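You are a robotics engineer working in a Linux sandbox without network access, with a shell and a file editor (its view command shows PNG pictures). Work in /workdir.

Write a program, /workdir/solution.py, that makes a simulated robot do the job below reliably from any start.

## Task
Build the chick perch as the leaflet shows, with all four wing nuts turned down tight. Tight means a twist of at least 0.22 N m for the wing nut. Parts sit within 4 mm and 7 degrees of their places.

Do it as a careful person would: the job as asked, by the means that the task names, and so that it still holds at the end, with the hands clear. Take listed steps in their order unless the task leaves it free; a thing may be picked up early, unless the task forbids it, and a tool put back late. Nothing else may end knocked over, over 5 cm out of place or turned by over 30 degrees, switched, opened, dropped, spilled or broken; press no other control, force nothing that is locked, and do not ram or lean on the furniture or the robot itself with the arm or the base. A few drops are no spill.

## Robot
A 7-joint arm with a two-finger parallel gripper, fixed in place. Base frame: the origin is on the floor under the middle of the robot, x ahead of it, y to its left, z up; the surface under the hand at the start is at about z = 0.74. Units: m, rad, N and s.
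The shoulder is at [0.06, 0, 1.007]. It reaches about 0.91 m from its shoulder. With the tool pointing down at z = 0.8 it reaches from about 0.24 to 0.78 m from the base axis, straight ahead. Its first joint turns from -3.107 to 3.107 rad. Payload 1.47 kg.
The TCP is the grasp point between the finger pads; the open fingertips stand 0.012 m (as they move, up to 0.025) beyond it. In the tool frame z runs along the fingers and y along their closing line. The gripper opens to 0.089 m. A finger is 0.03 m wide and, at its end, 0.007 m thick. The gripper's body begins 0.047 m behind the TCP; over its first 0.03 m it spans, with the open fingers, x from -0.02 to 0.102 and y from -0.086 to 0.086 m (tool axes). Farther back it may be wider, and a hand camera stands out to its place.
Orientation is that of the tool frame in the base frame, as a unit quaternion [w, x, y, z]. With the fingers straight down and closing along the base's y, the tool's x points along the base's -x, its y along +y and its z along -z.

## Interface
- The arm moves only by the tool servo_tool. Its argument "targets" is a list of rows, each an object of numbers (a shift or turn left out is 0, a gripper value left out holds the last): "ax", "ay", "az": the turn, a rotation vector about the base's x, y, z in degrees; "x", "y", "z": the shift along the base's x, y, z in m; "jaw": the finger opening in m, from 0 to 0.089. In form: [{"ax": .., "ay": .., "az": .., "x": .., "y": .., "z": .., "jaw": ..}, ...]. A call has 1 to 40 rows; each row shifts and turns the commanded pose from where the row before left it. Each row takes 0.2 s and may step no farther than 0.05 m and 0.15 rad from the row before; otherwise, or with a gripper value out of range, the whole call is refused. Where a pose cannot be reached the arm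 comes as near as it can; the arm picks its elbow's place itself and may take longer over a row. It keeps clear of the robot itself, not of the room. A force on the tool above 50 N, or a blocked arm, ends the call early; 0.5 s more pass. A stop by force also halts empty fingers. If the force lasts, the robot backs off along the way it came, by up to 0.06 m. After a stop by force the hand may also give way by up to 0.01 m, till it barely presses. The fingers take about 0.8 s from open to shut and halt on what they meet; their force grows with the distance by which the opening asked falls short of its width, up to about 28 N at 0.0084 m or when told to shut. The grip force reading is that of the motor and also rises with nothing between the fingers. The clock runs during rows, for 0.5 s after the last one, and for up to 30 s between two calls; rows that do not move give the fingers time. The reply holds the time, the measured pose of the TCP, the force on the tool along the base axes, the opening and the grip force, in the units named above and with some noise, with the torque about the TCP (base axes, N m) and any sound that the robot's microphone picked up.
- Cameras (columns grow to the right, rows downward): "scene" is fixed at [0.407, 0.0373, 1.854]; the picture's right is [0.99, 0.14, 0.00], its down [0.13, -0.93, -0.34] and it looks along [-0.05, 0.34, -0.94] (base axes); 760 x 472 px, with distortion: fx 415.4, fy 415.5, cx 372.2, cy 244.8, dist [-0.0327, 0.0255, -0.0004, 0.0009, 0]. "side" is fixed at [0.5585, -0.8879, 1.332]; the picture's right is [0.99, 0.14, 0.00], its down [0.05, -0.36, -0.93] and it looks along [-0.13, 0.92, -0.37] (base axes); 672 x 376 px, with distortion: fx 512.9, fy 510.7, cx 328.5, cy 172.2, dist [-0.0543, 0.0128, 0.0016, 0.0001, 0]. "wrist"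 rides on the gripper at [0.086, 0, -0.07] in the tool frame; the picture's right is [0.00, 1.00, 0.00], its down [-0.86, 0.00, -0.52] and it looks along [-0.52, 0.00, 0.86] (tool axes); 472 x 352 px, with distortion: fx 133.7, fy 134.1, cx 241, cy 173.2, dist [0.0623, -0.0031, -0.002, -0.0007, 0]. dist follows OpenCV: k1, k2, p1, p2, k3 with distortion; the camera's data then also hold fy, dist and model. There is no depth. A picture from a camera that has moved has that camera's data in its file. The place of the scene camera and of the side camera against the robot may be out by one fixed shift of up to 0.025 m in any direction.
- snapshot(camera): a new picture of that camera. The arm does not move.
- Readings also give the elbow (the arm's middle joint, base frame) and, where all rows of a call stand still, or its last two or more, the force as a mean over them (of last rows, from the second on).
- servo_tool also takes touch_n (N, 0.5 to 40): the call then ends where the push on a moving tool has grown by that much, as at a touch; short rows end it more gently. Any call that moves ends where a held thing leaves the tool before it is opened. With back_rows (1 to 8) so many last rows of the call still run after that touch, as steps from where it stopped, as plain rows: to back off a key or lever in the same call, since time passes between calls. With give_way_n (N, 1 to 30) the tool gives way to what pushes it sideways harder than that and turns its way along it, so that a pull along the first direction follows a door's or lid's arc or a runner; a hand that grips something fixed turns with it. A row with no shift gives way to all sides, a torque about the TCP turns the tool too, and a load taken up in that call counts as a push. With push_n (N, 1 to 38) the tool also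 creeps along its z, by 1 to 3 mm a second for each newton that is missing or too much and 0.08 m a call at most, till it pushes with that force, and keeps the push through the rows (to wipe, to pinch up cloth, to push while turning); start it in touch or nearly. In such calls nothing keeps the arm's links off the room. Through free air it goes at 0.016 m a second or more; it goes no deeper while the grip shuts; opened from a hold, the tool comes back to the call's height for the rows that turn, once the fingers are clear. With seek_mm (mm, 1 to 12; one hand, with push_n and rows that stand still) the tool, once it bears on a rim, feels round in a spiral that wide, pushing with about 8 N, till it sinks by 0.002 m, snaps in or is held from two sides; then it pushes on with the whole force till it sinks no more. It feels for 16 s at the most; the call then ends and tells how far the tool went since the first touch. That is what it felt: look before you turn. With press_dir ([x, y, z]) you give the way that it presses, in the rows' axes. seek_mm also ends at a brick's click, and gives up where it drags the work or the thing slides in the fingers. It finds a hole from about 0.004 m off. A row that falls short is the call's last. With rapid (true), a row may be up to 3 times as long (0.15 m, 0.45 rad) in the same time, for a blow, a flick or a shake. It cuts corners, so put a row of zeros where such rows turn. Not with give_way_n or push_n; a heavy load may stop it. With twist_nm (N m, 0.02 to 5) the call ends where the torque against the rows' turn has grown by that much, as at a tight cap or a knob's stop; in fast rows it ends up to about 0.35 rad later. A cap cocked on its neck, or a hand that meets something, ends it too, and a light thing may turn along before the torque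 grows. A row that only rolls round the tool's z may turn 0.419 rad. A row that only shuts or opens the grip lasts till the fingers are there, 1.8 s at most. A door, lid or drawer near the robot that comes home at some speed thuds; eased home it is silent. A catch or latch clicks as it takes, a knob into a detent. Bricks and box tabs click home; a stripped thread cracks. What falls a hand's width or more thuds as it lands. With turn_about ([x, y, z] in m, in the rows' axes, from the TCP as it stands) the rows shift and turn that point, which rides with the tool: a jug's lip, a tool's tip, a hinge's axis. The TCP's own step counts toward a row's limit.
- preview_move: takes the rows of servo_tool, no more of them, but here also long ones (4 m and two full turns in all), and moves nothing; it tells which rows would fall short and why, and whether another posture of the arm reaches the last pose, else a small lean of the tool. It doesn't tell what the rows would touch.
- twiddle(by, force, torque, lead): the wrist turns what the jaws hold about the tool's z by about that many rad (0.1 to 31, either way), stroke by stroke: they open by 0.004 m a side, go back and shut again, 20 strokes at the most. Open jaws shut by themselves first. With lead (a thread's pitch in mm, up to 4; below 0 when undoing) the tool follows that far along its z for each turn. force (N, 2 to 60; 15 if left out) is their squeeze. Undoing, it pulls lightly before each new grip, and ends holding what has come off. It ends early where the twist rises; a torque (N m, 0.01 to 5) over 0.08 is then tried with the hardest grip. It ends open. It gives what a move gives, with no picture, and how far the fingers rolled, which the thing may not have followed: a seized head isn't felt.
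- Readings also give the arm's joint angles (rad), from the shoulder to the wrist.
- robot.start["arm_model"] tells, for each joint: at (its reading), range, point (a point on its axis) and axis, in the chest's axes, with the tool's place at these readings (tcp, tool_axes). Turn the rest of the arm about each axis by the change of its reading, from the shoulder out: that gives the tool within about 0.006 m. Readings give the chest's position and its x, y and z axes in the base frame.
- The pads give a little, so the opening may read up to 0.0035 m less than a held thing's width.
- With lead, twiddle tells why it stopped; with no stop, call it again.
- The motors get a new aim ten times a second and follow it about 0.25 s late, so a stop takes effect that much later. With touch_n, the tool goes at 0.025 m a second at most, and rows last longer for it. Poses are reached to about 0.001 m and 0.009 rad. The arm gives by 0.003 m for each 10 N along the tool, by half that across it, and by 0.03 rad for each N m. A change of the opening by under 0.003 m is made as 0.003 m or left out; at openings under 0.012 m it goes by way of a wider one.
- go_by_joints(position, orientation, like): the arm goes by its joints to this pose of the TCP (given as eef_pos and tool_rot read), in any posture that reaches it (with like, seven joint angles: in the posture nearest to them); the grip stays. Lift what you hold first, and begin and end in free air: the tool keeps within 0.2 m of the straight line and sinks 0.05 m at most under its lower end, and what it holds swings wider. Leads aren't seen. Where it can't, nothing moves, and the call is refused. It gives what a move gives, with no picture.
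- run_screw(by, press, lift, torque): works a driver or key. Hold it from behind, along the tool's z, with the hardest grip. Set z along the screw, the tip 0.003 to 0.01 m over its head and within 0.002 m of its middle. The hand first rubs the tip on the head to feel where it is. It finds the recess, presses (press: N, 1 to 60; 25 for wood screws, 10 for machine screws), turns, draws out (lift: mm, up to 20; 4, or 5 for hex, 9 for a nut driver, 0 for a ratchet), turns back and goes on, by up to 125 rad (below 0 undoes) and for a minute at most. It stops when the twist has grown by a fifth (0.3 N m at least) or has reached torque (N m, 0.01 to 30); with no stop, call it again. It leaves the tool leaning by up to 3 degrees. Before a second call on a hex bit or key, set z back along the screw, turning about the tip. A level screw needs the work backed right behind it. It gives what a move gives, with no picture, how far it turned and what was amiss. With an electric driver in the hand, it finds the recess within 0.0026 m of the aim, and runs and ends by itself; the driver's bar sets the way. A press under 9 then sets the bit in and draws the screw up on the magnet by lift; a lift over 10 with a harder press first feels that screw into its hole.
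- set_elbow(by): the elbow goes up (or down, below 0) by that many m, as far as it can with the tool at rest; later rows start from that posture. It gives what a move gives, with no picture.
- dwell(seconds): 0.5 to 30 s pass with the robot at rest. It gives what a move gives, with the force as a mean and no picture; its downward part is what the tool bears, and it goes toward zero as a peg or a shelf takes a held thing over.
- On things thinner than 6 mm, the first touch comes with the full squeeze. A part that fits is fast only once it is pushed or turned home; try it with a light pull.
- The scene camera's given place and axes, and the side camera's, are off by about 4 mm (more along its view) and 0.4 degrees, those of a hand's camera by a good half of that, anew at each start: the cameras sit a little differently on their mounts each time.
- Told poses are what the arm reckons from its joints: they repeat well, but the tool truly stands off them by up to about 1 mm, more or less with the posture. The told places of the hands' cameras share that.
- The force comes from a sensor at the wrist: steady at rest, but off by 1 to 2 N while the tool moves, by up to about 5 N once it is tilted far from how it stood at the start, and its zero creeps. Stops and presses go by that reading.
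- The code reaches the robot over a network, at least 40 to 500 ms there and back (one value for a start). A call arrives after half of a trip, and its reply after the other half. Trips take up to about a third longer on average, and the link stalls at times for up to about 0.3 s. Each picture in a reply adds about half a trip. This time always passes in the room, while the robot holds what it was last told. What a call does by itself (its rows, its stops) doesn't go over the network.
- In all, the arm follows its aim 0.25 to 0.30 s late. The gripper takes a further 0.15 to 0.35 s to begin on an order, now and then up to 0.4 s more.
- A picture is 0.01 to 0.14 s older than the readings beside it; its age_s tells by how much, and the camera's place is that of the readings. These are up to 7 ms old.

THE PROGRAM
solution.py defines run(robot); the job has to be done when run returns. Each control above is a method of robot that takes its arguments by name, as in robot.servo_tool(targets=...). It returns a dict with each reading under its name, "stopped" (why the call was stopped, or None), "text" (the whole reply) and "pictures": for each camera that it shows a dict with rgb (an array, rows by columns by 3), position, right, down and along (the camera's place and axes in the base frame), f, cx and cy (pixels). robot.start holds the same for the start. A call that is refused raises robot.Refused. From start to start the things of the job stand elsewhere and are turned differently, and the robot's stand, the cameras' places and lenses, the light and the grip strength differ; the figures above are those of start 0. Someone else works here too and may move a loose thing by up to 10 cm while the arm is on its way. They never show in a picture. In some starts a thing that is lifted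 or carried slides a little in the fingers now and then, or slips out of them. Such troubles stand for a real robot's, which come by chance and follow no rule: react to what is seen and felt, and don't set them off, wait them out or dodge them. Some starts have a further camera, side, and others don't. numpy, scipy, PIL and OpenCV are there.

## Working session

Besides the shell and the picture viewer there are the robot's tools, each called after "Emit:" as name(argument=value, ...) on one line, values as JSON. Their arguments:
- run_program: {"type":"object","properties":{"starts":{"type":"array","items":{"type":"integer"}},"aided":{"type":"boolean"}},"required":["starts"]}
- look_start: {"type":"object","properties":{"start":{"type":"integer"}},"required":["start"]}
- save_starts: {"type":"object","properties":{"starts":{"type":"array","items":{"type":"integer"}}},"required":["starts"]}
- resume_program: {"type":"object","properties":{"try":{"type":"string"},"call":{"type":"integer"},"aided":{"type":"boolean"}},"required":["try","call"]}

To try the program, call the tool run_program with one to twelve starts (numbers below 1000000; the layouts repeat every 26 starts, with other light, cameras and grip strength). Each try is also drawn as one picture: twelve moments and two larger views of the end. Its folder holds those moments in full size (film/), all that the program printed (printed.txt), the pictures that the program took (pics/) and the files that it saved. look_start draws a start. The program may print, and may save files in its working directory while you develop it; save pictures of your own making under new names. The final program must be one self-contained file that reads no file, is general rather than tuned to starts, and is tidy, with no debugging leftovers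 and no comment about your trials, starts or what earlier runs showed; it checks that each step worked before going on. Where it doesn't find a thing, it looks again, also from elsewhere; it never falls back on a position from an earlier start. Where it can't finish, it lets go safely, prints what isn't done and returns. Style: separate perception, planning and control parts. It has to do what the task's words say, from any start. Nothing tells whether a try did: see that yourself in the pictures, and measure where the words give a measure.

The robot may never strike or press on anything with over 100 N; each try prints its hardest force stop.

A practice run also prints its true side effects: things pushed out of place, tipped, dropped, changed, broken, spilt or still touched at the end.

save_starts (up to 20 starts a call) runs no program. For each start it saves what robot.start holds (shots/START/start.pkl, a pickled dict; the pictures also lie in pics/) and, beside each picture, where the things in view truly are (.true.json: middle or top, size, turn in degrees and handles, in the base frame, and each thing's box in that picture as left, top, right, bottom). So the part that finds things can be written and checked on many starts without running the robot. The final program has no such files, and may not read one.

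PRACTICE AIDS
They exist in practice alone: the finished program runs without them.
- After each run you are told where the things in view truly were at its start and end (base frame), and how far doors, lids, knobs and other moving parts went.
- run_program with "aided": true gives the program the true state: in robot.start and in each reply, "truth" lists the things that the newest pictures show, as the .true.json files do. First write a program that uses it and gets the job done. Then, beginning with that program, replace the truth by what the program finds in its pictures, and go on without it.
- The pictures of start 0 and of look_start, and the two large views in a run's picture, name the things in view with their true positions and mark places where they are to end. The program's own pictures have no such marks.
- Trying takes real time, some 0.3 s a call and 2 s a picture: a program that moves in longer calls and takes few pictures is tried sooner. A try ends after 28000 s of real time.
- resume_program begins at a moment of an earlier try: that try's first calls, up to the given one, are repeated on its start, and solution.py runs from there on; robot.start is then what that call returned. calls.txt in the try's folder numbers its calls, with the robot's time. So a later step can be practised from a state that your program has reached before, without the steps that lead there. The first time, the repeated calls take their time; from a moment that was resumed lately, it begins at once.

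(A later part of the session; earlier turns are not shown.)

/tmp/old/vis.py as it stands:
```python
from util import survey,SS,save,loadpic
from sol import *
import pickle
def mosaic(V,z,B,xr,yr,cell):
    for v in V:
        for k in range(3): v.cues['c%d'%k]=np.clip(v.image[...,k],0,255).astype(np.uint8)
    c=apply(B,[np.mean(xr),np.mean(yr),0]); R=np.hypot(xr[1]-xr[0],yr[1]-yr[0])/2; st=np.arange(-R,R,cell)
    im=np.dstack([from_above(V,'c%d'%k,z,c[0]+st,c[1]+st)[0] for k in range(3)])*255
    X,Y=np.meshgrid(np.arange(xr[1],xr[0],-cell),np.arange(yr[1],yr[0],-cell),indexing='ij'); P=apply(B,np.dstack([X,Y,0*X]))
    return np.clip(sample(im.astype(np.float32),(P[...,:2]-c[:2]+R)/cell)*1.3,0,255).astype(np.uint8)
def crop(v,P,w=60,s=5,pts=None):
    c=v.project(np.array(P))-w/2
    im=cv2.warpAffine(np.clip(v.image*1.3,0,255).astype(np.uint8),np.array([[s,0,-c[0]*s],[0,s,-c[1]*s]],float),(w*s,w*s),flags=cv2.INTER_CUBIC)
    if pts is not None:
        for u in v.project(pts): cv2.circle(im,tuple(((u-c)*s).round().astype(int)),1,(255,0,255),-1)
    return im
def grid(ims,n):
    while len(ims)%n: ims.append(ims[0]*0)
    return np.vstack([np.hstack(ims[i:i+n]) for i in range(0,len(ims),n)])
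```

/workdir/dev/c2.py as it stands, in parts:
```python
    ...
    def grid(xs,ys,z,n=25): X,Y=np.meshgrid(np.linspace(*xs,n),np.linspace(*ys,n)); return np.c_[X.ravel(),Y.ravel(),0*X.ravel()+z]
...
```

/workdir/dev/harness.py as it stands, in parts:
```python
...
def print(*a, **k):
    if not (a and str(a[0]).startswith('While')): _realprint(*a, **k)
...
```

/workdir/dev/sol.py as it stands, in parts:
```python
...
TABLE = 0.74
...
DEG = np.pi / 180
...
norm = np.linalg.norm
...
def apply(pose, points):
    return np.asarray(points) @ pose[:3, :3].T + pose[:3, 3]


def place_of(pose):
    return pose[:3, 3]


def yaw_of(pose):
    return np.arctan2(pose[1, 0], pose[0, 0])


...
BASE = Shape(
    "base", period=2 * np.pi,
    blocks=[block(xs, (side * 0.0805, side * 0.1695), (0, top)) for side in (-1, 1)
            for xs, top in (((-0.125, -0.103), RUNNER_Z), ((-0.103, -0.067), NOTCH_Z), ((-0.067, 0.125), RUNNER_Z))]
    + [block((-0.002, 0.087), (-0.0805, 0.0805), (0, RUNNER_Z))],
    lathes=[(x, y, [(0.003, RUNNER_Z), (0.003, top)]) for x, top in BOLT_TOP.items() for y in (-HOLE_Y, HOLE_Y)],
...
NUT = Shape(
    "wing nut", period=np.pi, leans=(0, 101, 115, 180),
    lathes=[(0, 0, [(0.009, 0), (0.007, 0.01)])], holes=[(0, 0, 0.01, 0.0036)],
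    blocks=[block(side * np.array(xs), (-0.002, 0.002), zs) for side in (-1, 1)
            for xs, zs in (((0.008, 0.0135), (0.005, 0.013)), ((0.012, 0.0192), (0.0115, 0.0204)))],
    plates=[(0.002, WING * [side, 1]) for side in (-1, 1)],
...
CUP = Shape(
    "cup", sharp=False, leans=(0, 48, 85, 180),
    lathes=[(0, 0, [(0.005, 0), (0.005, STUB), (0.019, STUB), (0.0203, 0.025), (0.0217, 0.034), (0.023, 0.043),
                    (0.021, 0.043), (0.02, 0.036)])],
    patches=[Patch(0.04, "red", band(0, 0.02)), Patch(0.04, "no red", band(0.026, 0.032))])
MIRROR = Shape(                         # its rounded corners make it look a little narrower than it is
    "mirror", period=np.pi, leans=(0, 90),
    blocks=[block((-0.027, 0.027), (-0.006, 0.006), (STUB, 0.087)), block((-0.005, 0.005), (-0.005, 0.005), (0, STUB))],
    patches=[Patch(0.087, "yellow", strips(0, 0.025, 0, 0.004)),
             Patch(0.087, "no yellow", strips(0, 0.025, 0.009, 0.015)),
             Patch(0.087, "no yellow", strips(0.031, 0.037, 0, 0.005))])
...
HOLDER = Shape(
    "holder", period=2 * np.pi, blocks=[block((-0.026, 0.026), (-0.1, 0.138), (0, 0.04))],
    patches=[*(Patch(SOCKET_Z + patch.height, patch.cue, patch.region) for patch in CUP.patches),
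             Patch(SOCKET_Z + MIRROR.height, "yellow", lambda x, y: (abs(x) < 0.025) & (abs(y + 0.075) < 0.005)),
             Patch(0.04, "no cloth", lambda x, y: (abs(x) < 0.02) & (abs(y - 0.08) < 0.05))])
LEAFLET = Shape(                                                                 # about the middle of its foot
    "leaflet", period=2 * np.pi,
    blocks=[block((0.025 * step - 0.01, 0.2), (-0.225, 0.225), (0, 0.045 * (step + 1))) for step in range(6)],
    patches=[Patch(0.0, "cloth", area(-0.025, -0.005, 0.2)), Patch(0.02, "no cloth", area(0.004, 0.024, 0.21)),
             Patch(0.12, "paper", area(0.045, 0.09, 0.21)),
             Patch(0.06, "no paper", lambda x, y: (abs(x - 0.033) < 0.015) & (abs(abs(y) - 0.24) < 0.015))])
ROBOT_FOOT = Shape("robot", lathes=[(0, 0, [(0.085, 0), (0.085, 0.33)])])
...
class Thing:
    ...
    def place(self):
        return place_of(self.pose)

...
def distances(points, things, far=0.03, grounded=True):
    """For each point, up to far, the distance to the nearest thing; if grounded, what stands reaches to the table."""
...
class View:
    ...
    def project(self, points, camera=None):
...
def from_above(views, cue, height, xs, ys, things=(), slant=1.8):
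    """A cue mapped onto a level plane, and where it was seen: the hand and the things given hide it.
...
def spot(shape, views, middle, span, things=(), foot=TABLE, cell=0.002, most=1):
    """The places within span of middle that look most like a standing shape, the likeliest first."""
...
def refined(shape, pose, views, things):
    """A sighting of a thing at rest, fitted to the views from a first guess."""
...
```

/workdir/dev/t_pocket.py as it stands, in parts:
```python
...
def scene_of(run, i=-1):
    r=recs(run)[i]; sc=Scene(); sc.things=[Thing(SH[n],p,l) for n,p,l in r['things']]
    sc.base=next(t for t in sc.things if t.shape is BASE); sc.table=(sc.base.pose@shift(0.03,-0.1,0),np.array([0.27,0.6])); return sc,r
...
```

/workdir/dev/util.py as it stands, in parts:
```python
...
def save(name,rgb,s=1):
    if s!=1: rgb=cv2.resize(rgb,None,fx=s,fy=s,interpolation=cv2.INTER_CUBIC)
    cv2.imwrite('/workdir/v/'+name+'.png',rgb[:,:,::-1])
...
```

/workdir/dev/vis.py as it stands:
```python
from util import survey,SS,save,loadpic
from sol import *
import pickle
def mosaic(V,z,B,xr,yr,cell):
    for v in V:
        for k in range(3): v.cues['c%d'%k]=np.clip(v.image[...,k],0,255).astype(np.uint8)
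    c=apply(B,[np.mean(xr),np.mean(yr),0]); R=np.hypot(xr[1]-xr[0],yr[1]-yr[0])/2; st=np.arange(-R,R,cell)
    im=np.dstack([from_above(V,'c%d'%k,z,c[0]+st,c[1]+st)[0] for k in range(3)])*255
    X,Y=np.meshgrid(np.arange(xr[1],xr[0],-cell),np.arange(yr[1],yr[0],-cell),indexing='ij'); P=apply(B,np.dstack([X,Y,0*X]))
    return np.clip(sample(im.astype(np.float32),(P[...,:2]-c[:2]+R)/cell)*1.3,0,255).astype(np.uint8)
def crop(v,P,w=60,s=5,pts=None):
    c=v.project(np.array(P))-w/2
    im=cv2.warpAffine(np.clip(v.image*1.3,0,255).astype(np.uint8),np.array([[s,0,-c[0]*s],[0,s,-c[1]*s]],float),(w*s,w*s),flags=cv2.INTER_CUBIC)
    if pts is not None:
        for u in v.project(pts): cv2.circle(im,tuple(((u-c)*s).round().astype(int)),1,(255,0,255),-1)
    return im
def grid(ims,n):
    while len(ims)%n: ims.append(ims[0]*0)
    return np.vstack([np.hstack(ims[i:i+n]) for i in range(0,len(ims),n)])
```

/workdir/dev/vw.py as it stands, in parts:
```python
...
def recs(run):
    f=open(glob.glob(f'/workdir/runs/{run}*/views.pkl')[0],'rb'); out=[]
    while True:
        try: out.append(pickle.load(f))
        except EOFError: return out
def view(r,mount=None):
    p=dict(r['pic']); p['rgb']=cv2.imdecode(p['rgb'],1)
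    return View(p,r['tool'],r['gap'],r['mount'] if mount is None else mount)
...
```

Emit:
run_program(starts=[486,487,488,489,490,491], aided=true)

```text
start 486: the program ran to its end; ended at 3665 s after 1582 calls; force stops 0; side effects: perch cup on the floor; picture: runs/063_start486/film.png
truly, at the start (base frame, m): pale rail middle [0.123, 0.607, 0.749], turned 36.0 degrees; stained rail middle [-0.036, 0.757, 0.749], turned 56.0 degrees; stained rail middle [0.031, 0.647, 0.749], turned 45.0 degrees; round spacer middle [0.394, 0.199, 0.762], turned 82.0 degrees; round spacer middle [0.267, 0.236, 0.762], turned -134.0 degrees; round spacer middle [0.641, 0.046, 0.762], turned -129.0 degrees; round spacer middle [0.512, 0.216, 0.762], turned -46.0 degrees; round spacer middle [0.475, 0.318, 0.762], turned 179.0 degrees; round spacer middle [0.555, 0.47, 0.762], turned 147.0 degrees; wooden peg middle [0.477, 0.505, 0.767], turned 120.0 degrees; wooden peg middle [0.57, 0.108, 0.767], turned 46.0 degrees; treat cup middle [0.612, 0.258, 0.784], turned -45.0 degrees; small mirror middle [0.665, 0.205, 0.806], turned 45.0 degrees; wing nut middle [0.46, 0.083, 0.75], turned -38.0 degrees; wing nut middle [0.541, 0.176, 0.75], turned -157.0 degrees; wing nut middle [0.617, 0.403, 0.75], turned 79.0 degrees
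truly, at the end (base frame, m): pale rail middle [0.233, 0.374, 0.779], turned 135.0 degrees; stained rail middle [0.354, 0.494, 0.877], turned -45.0 degrees; stained rail middle [0.293, 0.434, 0.832], turned 135.0 degrees; round spacer middle [0.441, 0.405, 0.8], turned 90.0 degrees; round spacer middle [0.381, 0.346, 0.8], turned -105.0 degrees; round spacer middle [0.205, 0.523, 0.8], turned -56.0 degrees; round spacer middle [0.442, 0.406, 0.845], turned -30.0 degrees; round spacer middle [0.266, 0.582, 0.845], turned -106.0 degrees; round spacer middle [0.265, 0.583, 0.8], turned -174.0 degrees; wooden peg middle [0.145, 0.463, 0.78], turned 150.0 degrees; wooden peg middle [0.321, 0.286, 0.779], turned 74.0 degrees; treat cup middle [0.409, 0.198, 0.021], turned 65.0 degrees; small mirror middle [0.665, 0.205, 0.806], turned 45.0 degrees; wing nut middle [0.442, 0.405, 0.897], turned 171.0 degrees; wing nut middle [0.381, 0.345, 0.852], turned -9.0 degrees; wing nut middle [0.205, 0.523, 0.852], turned -162.0 degrees
drop cup
#504 cup slipped out of fingers
#657 cup is not to be seen
#816 cup is not to be seen
#967 cup is not to be seen
#1118 cup is not to be seen
#1277 cup is not to be seen
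#1427 cup is not to be seen
#1577 cup is not to be seen
Stopped. Not done: put the cup in the front rail; put the mirror in the rear rail.
cpu 724 s, views 611, calls 1582

start 487: the program ran to its end; ended at 1473 s after 636 calls; force stops 0; side effects: none; picture: runs/063_start487/film.png
truly, at the start (base frame, m): pale rail middle [0.455, 0.287, 0.749], turned -5.0 degrees; stained rail middle [0.481, 0.37, 0.749], turned -4.0 degrees; stained rail middle [0.468, 0.487, 0.749], turned -176.0 degrees; round spacer middle [0.491, -0.309, 0.762], turned -100.0 degrees; round spacer middle [0.307, -0.292, 0.762], turned 35.0 degrees; round spacer middle [0.404, -0.298, 0.762], turned -154.0 degrees; round spacer middle [0.641, -0.235, 0.762], turned 161.0 degrees; round spacer middle [0.288, -0.192, 0.762], turned -160.0 degrees; round spacer middle [0.456, -0.402, 0.762], turned 77.0 degrees; wooden peg middle [0.327, -0.371, 0.767], turned -79.0 degrees; wooden peg middle [0.646, 0.041, 0.767], turned -26.0 degrees; treat cup middle [0.565, -0.3, 0.784], turned -90.0 degrees; small mirror middle [0.565, -0.375, 0.806], turned 0.0 degrees; wing nut middle [0.373, -0.236, 0.75], turned 61.0 degrees; wing nut middle [0.391, -0.168, 0.75], turned 63.0 degrees; wing nut middle [0.297, 0.036, 0.75], turned -169.0 degrees
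truly, at the end (base frame, m): pale rail middle [0.38, 0.05, 0.779], turned 90.0 degrees; stained rail middle [0.466, 0.05, 0.832], turned 90.0 degrees; stained rail middle [0.55, 0.05, 0.877], turned -90.0 degrees; round spacer middle [0.55, 0.175, 0.845], turned -70.0 degrees; round spacer middle [0.466, -0.075, 0.8], turned 50.0 degrees; round spacer middle [0.55, 0.175, 0.8], turned -81.0 degrees; round spacer middle [0.551, -0.075, 0.845], turned 161.0 degrees; round spacer middle [0.465, 0.175, 0.8], turned -85.0 degrees; round spacer middle [0.551, -0.075, 0.8], turned 109.0 degrees; wooden peg middle [0.379, 0.175, 0.779], turned 10.0 degrees; wooden peg middle [0.381, -0.075, 0.779], turned -42.0 degrees; treat cup middle [0.465, 0.051, 0.846], turned -74.0 degrees; small mirror middle [0.551, 0.05, 0.913], turned -90.0 degrees; wing nut middle [0.55, -0.074, 0.897], turned -65.0 degrees; wing nut middle [0.55, 0.176, 0.897], turned -36.0 degrees; wing nut middle [0.465, -0.075, 0.852], turned -70.0 degrees
#429 wing nut slipped out of fingers
drop cup
#527 cup slipped out of fingers
The chick perch is built.
cpu 93 s, views 155, calls 636

start 488: the program ran to its end; ended at 1590 s after 614 calls; force stops 0; side effects: none; picture: runs/063_start488/film.png
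truly, at the start (base frame, m): pale rail middle [0.446, 0.307, 0.749], turned 0.0 degrees; stained rail middle [0.492, 0.398, 0.749], turned 12.0 degrees; stained rail middle [0.464, 0.551, 0.749], turned 0.0 degrees; round spacer middle [0.388, -0.199, 0.762], turned -27.0 degrees; round spacer middle [0.485, -0.29, 0.762], turned -45.0 degrees; round spacer middle [0.601, -0.412, 0.762], turned 136.0 degrees; round spacer middle [0.291, -0.06, 0.762], turned 51.0 degrees; round spacer middle [0.456, -0.153, 0.762], turned -76.0 degrees; round spacer middle [0.723, -0.114, 0.762], turned 80.0 degrees; wooden peg middle [0.292, 0.023, 0.767], turned -56.0 degrees; wooden peg middle [0.284, -0.149, 0.767], turned 43.0 degrees; treat cup middle [0.565, -0.25, 0.784], turned -90.0 degrees; small mirror middle [0.565, -0.325, 0.806], turned 0.0 degrees; wing nut middle [0.69, -0.322, 0.75], turned 111.0 degrees; wing nut middle [0.347, -0.38, 0.75], turned 24.0 degrees; wing nut middle [0.615, -0.109, 0.75], turned -169.0 degrees
truly, at the end (base frame, m): pale rail middle [0.383, 0.1, 0.779], turned 90.0 degrees; stained rail middle [0.468, 0.101, 0.832], turned 90.0 degrees; stained rail middle [0.553, 0.1, 0.877], turned 90.0 degrees; round spacer middle [0.553, 0.225, 0.8], turned 47.0 degrees; round spacer middle [0.553, 0.225, 0.845], turned 45.0 degrees; round spacer middle [0.553, -0.024, 0.845], turned 165.0 degrees; round spacer middle [0.553, -0.024, 0.8], turned 69.0 degrees; round spacer middle [0.467, 0.225, 0.8], turned -31.0 degrees; round spacer middle [0.468, -0.025, 0.8], turned 65.0 degrees; wooden peg middle [0.382, 0.225, 0.779], turned -29.0 degrees; wooden peg middle [0.383, -0.025, 0.779], turned 75.0 degrees; treat cup middle [0.565, -0.25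, 0.784], turned -90.0 degrees; small mirror middle [0.565, -0.325, 0.806], turned 0.0 degrees; wing nut middle [0.467, -0.025, 0.852], turned -44.0 degrees; wing nut middle [0.467, 0.225, 0.852], turned -76.0 degrees; wing nut middle [0.615, -0.109, 0.75], turned -169.0 degrees
#190 spacer is no longer where it was
#497 wing nut cannot be got at
#513 wing nut cannot be got at
#529 wing nut cannot be got at
#545 wing nut cannot be got at
#561 wing nut cannot be got at
#577 wing nut cannot be got at
#593 wing nut cannot be got at
#609 wing nut cannot be got at
Stopped. Not done: turn the rear left wing nut down tight; put the cup in the front rail; put the mirror in the rear rail.
cpu 278 s, views 176, calls 614

start 489: the program ran to its end; ended at 1586 s after 624 calls; force stops 0; side effects: none; picture: runs/063_start489/film.png
truly, at the start (base frame, m): pale rail middle [0.152, 0.574, 0.749], turned 45.0 degrees; stained rail middle [0.075, 0.64, 0.749], turned 50.0 degrees; stained rail middle [-0.006, 0.749, 0.749], turned -123.0 degrees; round spacer middle [0.33, 0.169, 0.762], turned 49.0 degrees; round spacer middle [0.503, 0.044, 0.762], turned 9.0 degrees; round spacer middle [0.468, 0.236, 0.762], turned 26.0 degrees; round spacer middle [0.63, -0.005, 0.762], turned 120.0 degrees; round spacer middle [0.544, 0.12, 0.762], turned -157.0 degrees; round spacer middle [0.758, 0.267, 0.762], turned -176.0 degrees; wooden peg middle [0.537, 0.513, 0.767], turned 11.0 degrees; wooden peg middle [0.657, 0.417, 0.767], turned -27.0 degrees; treat cup middle [0.647, 0.223, 0.784], turned -45.0 degrees; small mirror middle [0.7, 0.17, 0.806], turned 45.0 degrees; wing nut middle [0.241, 0.256, 0.75], turned -136.0 degrees; wing nut middle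 [0.694, 0.095, 0.75], turned -5.0 degrees; wing nut middle [0.355, 0.112, 0.75], turned -38.0 degrees
truly, at the end (base frame, m): pale rail middle [0.268, 0.339, 0.779], turned 135.0 degrees; stained rail middle [0.328, 0.4, 0.832], turned 135.0 degrees; stained rail middle [0.387, 0.46, 0.877], turned 135.0 degrees; round spacer middle [0.417, 0.312, 0.8], turned 34.0 degrees; round spacer middle [0.239, 0.488, 0.8], turned 86.0 degrees; round spacer middle [0.477, 0.372, 0.845], turned 71.0 degrees; round spacer middle [0.477, 0.372, 0.8], turned 166.0 degrees; round spacer middle [0.3, 0.549, 0.8], turned -105.0 degrees; round spacer middle [0.3, 0.548, 0.845], turned -132.0 degrees; wooden peg middle [0.356, 0.251, 0.779], turned 12.0 degrees; wooden peg middle [0.18, 0.428, 0.779], turned 19.0 degrees; treat cup middle [0.328, 0.4, 0.846], turned 89.0 degrees; small mirror middle [0.387, 0.459, 0.913], turned -45.0 degrees; wing nut middle [0.416, 0.311, 0.852], turned -15.0 degrees; wing nut middle [0.3, 0.548, 0.897], turned -170.0 degrees; wing nut middle [0.239, 0.488, 0.852], turned -168.0 degrees
drop cup
#516 cup slipped out of fingers
The chick perch is built.
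cpu 82 s, views 144, calls 624

start 490: the program ran to its end; ended at 1575 s after 681 calls; force stops 0; side effects: none; picture: runs/063_start490/film.png
truly, at the start (base frame, m): pale rail middle [0.074, 0.601, 0.749], turned 47.0 degrees; stained rail middle [0.022, 0.679, 0.749], turned 47.0 degrees; stained rail middle [-0.046, 0.763, 0.749], turned -130.0 degrees; round spacer middle [0.146, 0.348, 0.762], turned 85.0 degrees; round spacer middle [0.495, 0.227, 0.762], turned -167.0 degrees; round spacer middle [0.629, 0.426, 0.762], turned -166.0 degrees; round spacer middle [0.431, 0.191, 0.762], turned 50.0 degrees; round spacer middle [0.202, 0.296, 0.762], turned 54.0 degrees; round spacer middle [0.473, 0.326, 0.762], turned 76.0 degrees; wooden peg middle [0.423, 0.072, 0.767], turned -111.0 degrees; wooden peg middle [0.488, 0.47, 0.767], turned 70.0 degrees; treat cup middle [0.576, 0.293, 0.784], turned -45.0 degrees; small mirror middle [0.629, 0.24, 0.806], turned 45.0 degrees; wing nut middle [0.548, 0.154, 0.75], turned 97.0 degrees; wing nut middle [0.316, 0.187, 0.75], turned 165.0 degrees; wing nut middle [0.704, 0.241, 0.75], turned 76.0 degrees
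truly, at the end (base frame, m): pale rail middle [0.198, 0.41, 0.779], turned 135.0 degrees; stained rail middle [0.257, 0.471, 0.832], turned 135.0 degrees; stained rail middle [0.318, 0.53, 0.877], turned 135.0 degrees; round spacer middle [0.407, 0.442, 0.8], turned 36.0 degrees; round spacer middle [0.229, 0.618, 0.8], turned -120.0 degrees; round spacer middle [0.229, 0.618, 0.845], turned -120.0 degrees; round spacer middle [0.346, 0.382, 0.8], turned 94.0 degrees; round spacer middle [0.169, 0.559, 0.8], turned 76.0 degrees; round spacer middle [0.407, 0.443, 0.845], turned 76.0 degrees; wooden peg middle [0.109, 0.499, 0.779], turned -57.0 degrees; wooden peg middle [0.287, 0.322, 0.779], turned 89.0 degrees; treat cup middle [0.257, 0.471, 0.846], turned -5.0 degrees; small mirror middle [0.318, 0.531, 0.913], turned -45.0 degrees; wing nut middle [0.406, 0.442, 0.897], turned 177.0 degrees; wing nut middle [0.169, 0.558, 0.852], turned 23.0 degrees; wing nut middle [0.229, 0.618, 0.897], turned -163.0 degrees
#434 wing nut slipped out of fingers
drop cup
#618 cup slipped out of fingers
The chick perch is built.
cpu 105 s, views 165, calls 681

start 491: the program ran to its end; ended at 1670 s after 688 calls; force stops 0; side effects: none; picture: runs/063_start491/film.png
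truly, at the start (base frame, m): pale rail middle [0.131, 0.659, 0.749], turned 48.0 degrees; stained rail middle [0.107, 0.735, 0.749], turned -139.0 degrees; stained rail middle [0.002, 0.784, 0.749], turned 35.0 degrees; round spacer middle [0.502, 0.226, 0.762], turned 134.0 degrees; round spacer middle [0.436, 0.117, 0.762], turned 32.0 degrees; round spacer middle [0.392, 0.186, 0.762], turned 116.0 degrees; round spacer middle [0.561, 0.287, 0.762], turned -172.0 degrees; round spacer middle [0.407, 0.262, 0.762], turned -103.0 degrees; round spacer middle [0.551, 0.168, 0.762], turned -73.0 degrees; wooden peg middle [0.69, 0.188, 0.767], turned -123.0 degrees; wooden peg middle [0.524, 0.088, 0.767], turned 167.0 degrees; treat cup middle [0.612, 0.329, 0.784], turned -45.0 degrees; small mirror middle [0.665, 0.276, 0.806], turned 45.0 degrees; wing nut middle [0.48, 0.273, 0.75], turned 47.0 degrees; wing nut middle [0.754, 0.307, 0.75], turned -29.0 degrees; wing nut middle [0.474, 0.634, 0.75], turned -145.0 degrees
truly, at the end (base frame, m): pale rail middle [0.234, 0.447, 0.779], turned 135.0 degrees; stained rail middle [0.294, 0.507, 0.832], turned 135.0 degrees; stained rail middle [0.354, 0.567, 0.877], turned 135.0 degrees; round spacer middle [0.206, 0.595, 0.8], turned 180.0 degrees; round spacer middle [0.383, 0.419, 0.8], turned 39.0 degrees; round spacer middle [0.265, 0.655, 0.8], turned 146.0 degrees; round spacer middle [0.443, 0.478, 0.8], turned -153.0 degrees; round spacer middle [0.266, 0.656, 0.845], turned -59.0 degrees; round spacer middle [0.443, 0.479, 0.845], turned -43.0 degrees; wooden peg middle [0.323, 0.358, 0.779], turned -77.0 degrees; wooden peg middle [0.146, 0.534, 0.779], turned -133.0 degrees; treat cup middle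 [0.294, 0.507, 0.846], turned 150.0 degrees; small mirror middle [0.354, 0.567, 0.913], turned -45.0 degrees; wing nut middle [0.383, 0.418, 0.852], turned 180.0 degrees; wing nut middle [0.266, 0.655, 0.897], turned -166.0 degrees; wing nut middle [0.443, 0.478, 0.897], turned -4.0 degrees
#221 spacer slipped out of fingers
drop cup
#588 cup slipped out of fingers
The chick perch is built.
cpu 102 s, views 167, calls 688
```

```bash
cd /workdir/runs/063_start488; grep -n "SETBACK" log.txt | head -3; awk '/> screw_nut/{c++} c>=3' log.txt | grep -v "^      #" | cut -c1-140 | head -90; cat ../../dev/t_pocket.py
```

```text
334:!! SETBACK the spacer is no longer where it was
873:!! SETBACK the wing nut cannot be got at
900:!! SETBACK the wing nut cannot be got at
  > screw_nut    t=1010
  > fetch wing nut   t=1010
    grasp cost 0.1 open 32 lean 0
  > locate wing nut t=1010
    view 116 #440
    fit wing nut 1 score 0.92 moved [ 0.4 -0.2  0. ] [0.  0.  2.3] notruth
    spot wing nut [0.63]
    grasp cost 0.1 open 32 lean 0
  > take wing nut   t=1021
    view 117 #443
    fit wing nut 2 score 0.88 moved [-0.5 -0.3  0.2] [-0.   0.   0.2] notruth
    fit wing nut 1 score 0.92 moved [-0.2 -0.2  0.2] [ 0. -0. -0.] notruth
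  > present base   t=1036
    view 118 #449
    fit wing nut 1 score 0.30 moved [0.1 0.1 1.5] [-0. -0.  0.] notruth
    fit base 1 score 0.97 moved [ 0.5 -0.6 -0.2] [ 0.  -0.  -0.2] 
    view 119 #452
    fit wing nut 1 score 0.54 moved [0.  0.2 0.4] [-0.  0.  0.] notruth
    fit base 2 score 0.94 moved [ 0.1 -0.  -0.2] [ 0. -0.  0.] 
  > thread_on  t=1044
  > confirm wing nut    t=1054
    view 120 #457
    SEAT wing nut score 0.74 at [553.5 -25.1 902.8] lean 0 off [-0.4 -0.1 -0.2] 1 notruth
  > run_down  t=1054
  > confirm wing nut    t=1122
    view 121 #472
    SEAT wing nut score 0.73 at [552.9 -25.2 897.2] lean 0 off [-1.  -0.2 -0. ] 1 notruth
  > screw_nut    t=1122
  > fetch wing nut   t=1122
  > locate wing nut t=1122
    view 122 #475
    fit wing nut 1 score 0.28 moved [0.7 1.3 0. ] [-0.   0.  -1.7] notruth
    fit wing nut 1 score 0.28 moved [-2.2 -0.1 -0. ] [ 0.  -0.   5.9] notruth
    fit wing nut 1 score 0.19 moved [ 1.  -0.3  0. ] [ 0.   0.  -1.9] notruth
    spot wing nut [0.04]
  > hunt wing nut  t=1132
    view 123 #477
    view 124 #479
    view 125 #481
    view 126 #483
    view 127 #485
    spot wing nut [0.04]
    SEARCH wing nut score 0.34 at [623.5 668.4 752.8] lean 165 notruth
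    view 128 #487
    view 129 #489
    view 130 #491
    view 131 #493
    view 132 #495
    spot wing nut []
    SEARCH wing nut score 0.39 at [651.1 678.7 750.1] lean 180 notruth
    view 133 #497
    fit wing nut 1 score 0.27 moved [ 0.7 -1.2 -0. ] [ 0.1  0.2 -0.1] notruth
    fit wing nut 1 score 0.27 moved [-0.1 -0.  -0. ] [-0.  0.  0.] notruth
  > drag_out wing nut t=1174
!! SETBACK the wing nut cannot be got at
  > recover  t=1174
  > screw_nut    t=1203
  > fetch wing nut   t=1203
  > locate wing nut t=1203
  > hunt wing nut  t=1203
    view 134 #503
    view 135 #505
    view 136 #507
    view 137 #509
    view 138 #511
    spot wing nut []
    SEARCH wing nut score 0.38 at [652.7 677.7 750.1] lean 180 notruth
    view 139 #513
    fit wing nut 1 score 0.29 moved [ 1.  -0.3  0. ] [-0.   0.1 -2. ] notruth
    fit wing nut 1 score 0.35 moved [ 0. -0. -0.] [-0.  0.  0.] notruth
  > drag_out wing nut t=1229
!! SETBACK the wing nut cannot be got at
  > recover  t=1229
  > screw_nut    t=1258
  > fetch wing nut   t=1258
  > locate wing nut t=1258
  > hunt wing nut  t=1258
    view 140 #519
    view 141 #521
    view 142 #523
    view 143 #525
    view 144 #527
    spot wing nut []
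    SEARCH wing nut score 0.38 at [653.3 678.3 749.7] lean 180 notruth
    view 145 #529
    fit wing nut 1 score 0.26 moved [-0.9 -0.5 -0. ] [ 0.2  0.1 -0.5] notruth
    fit wing nut 1 score 0.24 moved [0. 0. 0.] [-0.  0.  0.] notruth
  > drag_out wing nut t=1284
!! SETBACK the wing nut cannot be got at
  > recover  t=1284
from vw import *
import time
def scene_of(run, i=-1):
    r=recs(run)[i]; sc=Scene(); sc.things=[Thing(SH[n],p,l) for n,p,l in r['things']]
    sc.base=next(t for t in sc.things if t.shape is BASE); sc.table=(sc.base.pose@shift(0.03,-0.1,0),np.array([0.27,0.6])); return sc,r
if __name__=='__main__':
    sc,r=scene_of('061_start471'); peg=sc.loose(PEG)[0]; peg.astray=True
    print(apply(inv(sc.base.pose),apply(peg.pose,[[0,0,0],[0,0,PEG.height]])).round(4))

    t=time.time(); d=drag(sc,peg); print(time.time()-t, d and (apply(inv(sc.base.pose),place_of(d[0])).round(3),(sc.base.pose[:3,:3].T@d[0][:3,:3]).round(2),(sc.base.pose[:3,:3].T@d[1]).round(3),d[2]))
    print({s.name:round(s.height,4) for s in SH.values()})
```

View /workdir/runs/063_start488/film.png

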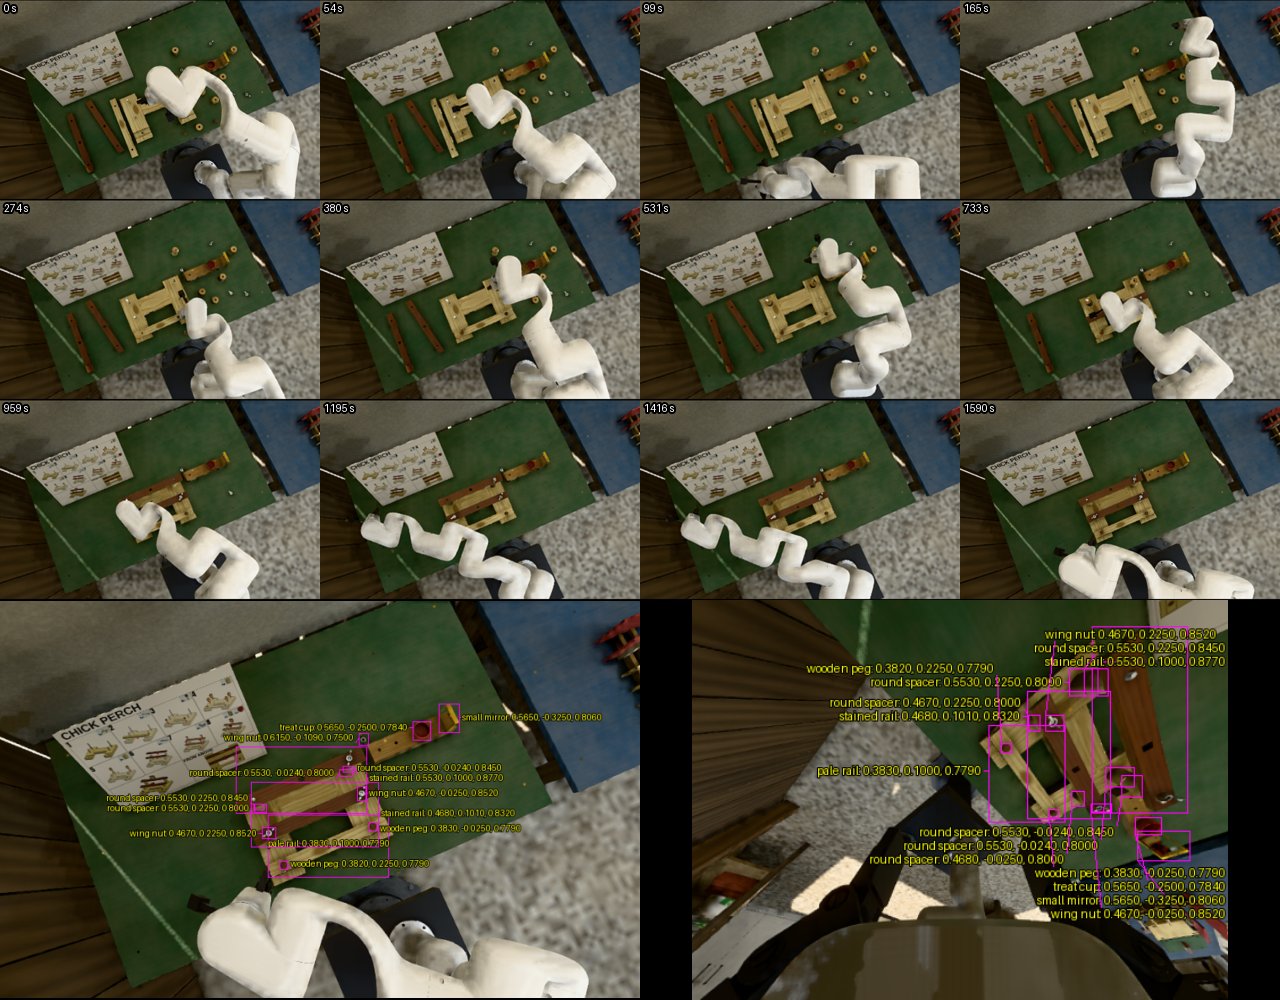

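```bash
cd /workdir/runs/063_start488; grep -n "wing nut" log.txt | head -12 | cut -c1-140; cd /workdir; grep -h -m1 "spot wing nut" runs/0[56]*/log.txt | awk '{print $NF, $(NF-1)}' | tr -d '],' | sort -n | head -12 | tr '\n' ';'; cd dev; cat > e2.py <<'E'
from vw import *
R=recs('063_start488')
ims=[]
for P in ([0.615,-0.109,0.75],[0.6235,0.6684,0.75]):
    P=np.array(P); idx=sorted(range(38),key=lambda i:norm((place_of(view(R[i]).camera)-P)*[1,1,.5]))[:5]
    for i in idx:
        v=view(R[i]); c=v.project(P[None])[0].round().astype(int); s=4; x0,y0=max(c[0]-30,0),max(c[1]-30,0)
        im=cv2.resize(np.clip(v.image[y0:y0+60,x0:x0+60]*1.3,0,255).astype(np.uint8),(240,240),interpolation=cv2.INTER_CUBIC)
        cv2.putText(im,str(i),(4,16),0,.5,(255,255,255)); ims.append(im)
save('a',grid(ims,5))
print([(n,p[:3,3].round(3)) for n,p,l in R[45]['things'] if n=='wing nut'])
E
OMP_NUM_THREADS=1 python3 e2.py
```

```text
119:    fit wing nut 37 score 0.80 moved [-0.6 -0.2  0.7] [-0.   0.  -0.7] err[ 2.2 -1.7  0.9] yaw-0.4 tilt0
120:    fit wing nut 37 score 0.70 moved [ 0.3 -0.  -0.3] [-0.   0.   2.5] notruth
121:    fit wing nut 37 score 0.81 moved [ 0.7 -0.1  0.1] [-0.   0.   2.4] err[ 2.  -1.5  0.3] yaw0.6 tilt0
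122:    fit wing nut 37 score 0.23 moved [0.1 1.3 0. ] [-0.   0.  -1.6] notruth
123:    fit wing nut 37 score 0.33 moved [ 1.   4.2 -0. ] [-0.  -0.  -3.3] notruth
124:    fit wing nut 37 score 0.28 moved [-2.8  2.4 -0.1] [-0.  -0.   5.1] notruth
125:    fit wing nut 37 score 0.36 moved [-1.1  4.4 -0. ] [-0.  0. -3.] notruth
126:    spot wing nut [0.27, 0.23, 0.22, 0.04]
661:  > fetch wing nut   t=782
665:  > locate wing nut t=782
670:    fit wing nut 1 score 0.93 moved [ 0.3 -0.7  0. ] [ 0.   0.  -0.2] err[ 1.2 -1.2  0.9] yaw0.1 tilt0
671:    spot wing nut [0.63]
0.04 0.22;0.08 0.09;0.09 0.09;0.1 0.1;0.11 0.11;0.11 0.12;0.11 0.13;0.11 0.15;0.12 0.13;0.13 0.15;0.13 0.18;0.13 0.2;[('wing nut', array([ 0.692, -0.324,  0.741])), ('wing nut', array([ 0.349, -0.382,  0.74 ])), ('wing nut', array([ 0.389, -0.305,  0.74 ])), ('wing nut', array([0.708, 0.694, 0.74 ]))]
```

View /workdir/v/a.png

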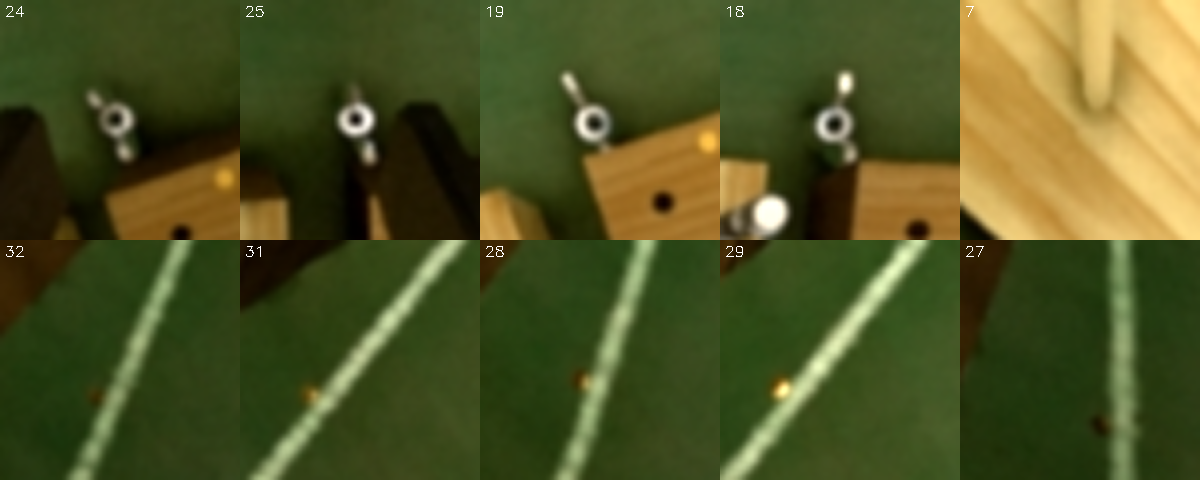

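```bash
cd /workdir/dev; cat > e2.py <<'E'
from t_pocket import *
R=recs('063_start488'); m=R[45]['mount']
V=[view(r,m) for r in R[:37]]
sc,r=scene_of('063_start488',37)
th=[t for t in sc.things if t.shape is not NUT]
for t in th:
    if t.shape in (HOLDER,CUP,MIRROR,BASE): print(t.shape.name,t.place.round(4),round(yaw_of(t.pose)/DEG,1))
P=np.array([0.615,-0.109,0.74])
for nm,cov in (('all',[t for t in th if t.shape not in(LEAFLET,ROBOT_FOOT)]),('noholder',[t for t in th if t.shape not in(LEAFLET,ROBOT_FOOT,HOLDER)])):
    for pose,s in spot(NUT,V,P,0.03,cov,TABLE,0.0015,most=2):
        print(nm,place_of(pose).round(4),round(yaw_of(pose)/DEG),round(s,3),distances(apply(pose,[[0,0,0.8*NUT.height]]),th),refined(NUT,pose,V,th).score)
cov=[t for t in th if t.shape not in(LEAFLET,ROBOT_FOOT)]
for pose,s in spot(NUT,V,np.array([0.55,0.1,0.74]),0.7,cov,TABLE,0.0015,most=16): print(place_of(pose).round(3),round(s,3),round(refined(NUT,pose,V,th).score,2))
for i in (18,19,24,25):
    print(i,[(place_of(p).round(3),round(float(s),2)) for p,s in spot(NUT,[V[i]],P,0.02,cov,TABLE,0.0015)])
steps=np.arange(-0.03,0.03,0.0005); ims=[]
for h,c in((0.0097,'shine'),(0.0185,'shine'),(0.0097,'cloth')):
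    a,b=from_above(V,c,TABLE+h,P[0]+steps,P[1]+steps,cov); ims.append(cv2.resize(np.dstack([a*255,a*255,(1-b)*255]).astype(np.uint8),None,fx=3,fy=3))
save('a',grid(ims,3))
E
OMP_NUM_THREADS=1 python3 e2.py
```

```text
base [0.4672 0.1001 0.7403] -0.1
cup [ 0.5671 -0.2517  0.7635] -0.2
mirror [ 0.5665 -0.3263  0.763 ] -0.2
holder [ 0.5669 -0.2512  0.74  ] -0.2
all [ 0.618 -0.109  0.74 ] 11 0.184 [0.02507553] 0.7539166432308176
all [ 0.585  -0.0895  0.74  ] 167 0.002 [0.02000248] 0.1334607197855129
noholder [ 0.618 -0.109  0.74 ] 11 0.179 [0.02507553] 0.7539166432308176
noholder [ 0.585  -0.0895  0.74  ] 167 0.002 [0.02000248] 0.1334607197855129
[ 0.693 -0.323  0.74 ] 0.342 0.78
[ 0.39  -0.305  0.74 ] 0.295 0.71
[ 0.349 -0.381  0.74 ] 0.293 0.8
[0.733 0.697 0.74 ] 0.141 0.24
[0.72  0.692 0.74 ] 0.145 0.36
[0.709 0.69  0.74 ] 0.136 0.34
[0.675 0.678 0.74 ] 0.126 0.33
[0.688 0.682 0.74 ] 0.126 0.38
[ 0.618 -0.11   0.74 ] 0.187 0.75
[0.661 0.673 0.74 ] 0.116 0.39
[0.649 0.668 0.74 ] 0.105 0.3
[0.411 0.592 0.74 ] 0.08 0.27
[0.508 0.631 0.74 ] 0.083 0.23
[0.534 0.64  0.74 ] 0.085 0.24
[0.543 0.642 0.74 ] 0.079 0.23
[0.626 0.661 0.74 ] 0.081 0.3
18 [(array([ 0.618, -0.11 ,  0.74 ]), 0.44)]
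19 [(array([ 0.618, -0.109,  0.74 ]), 0.31)]
24 [(array([ 0.616, -0.109,  0.74 ]), 0.22)]
25 [(array([ 0.616, -0.11 ,  0.74 ]), 0.23)]
```

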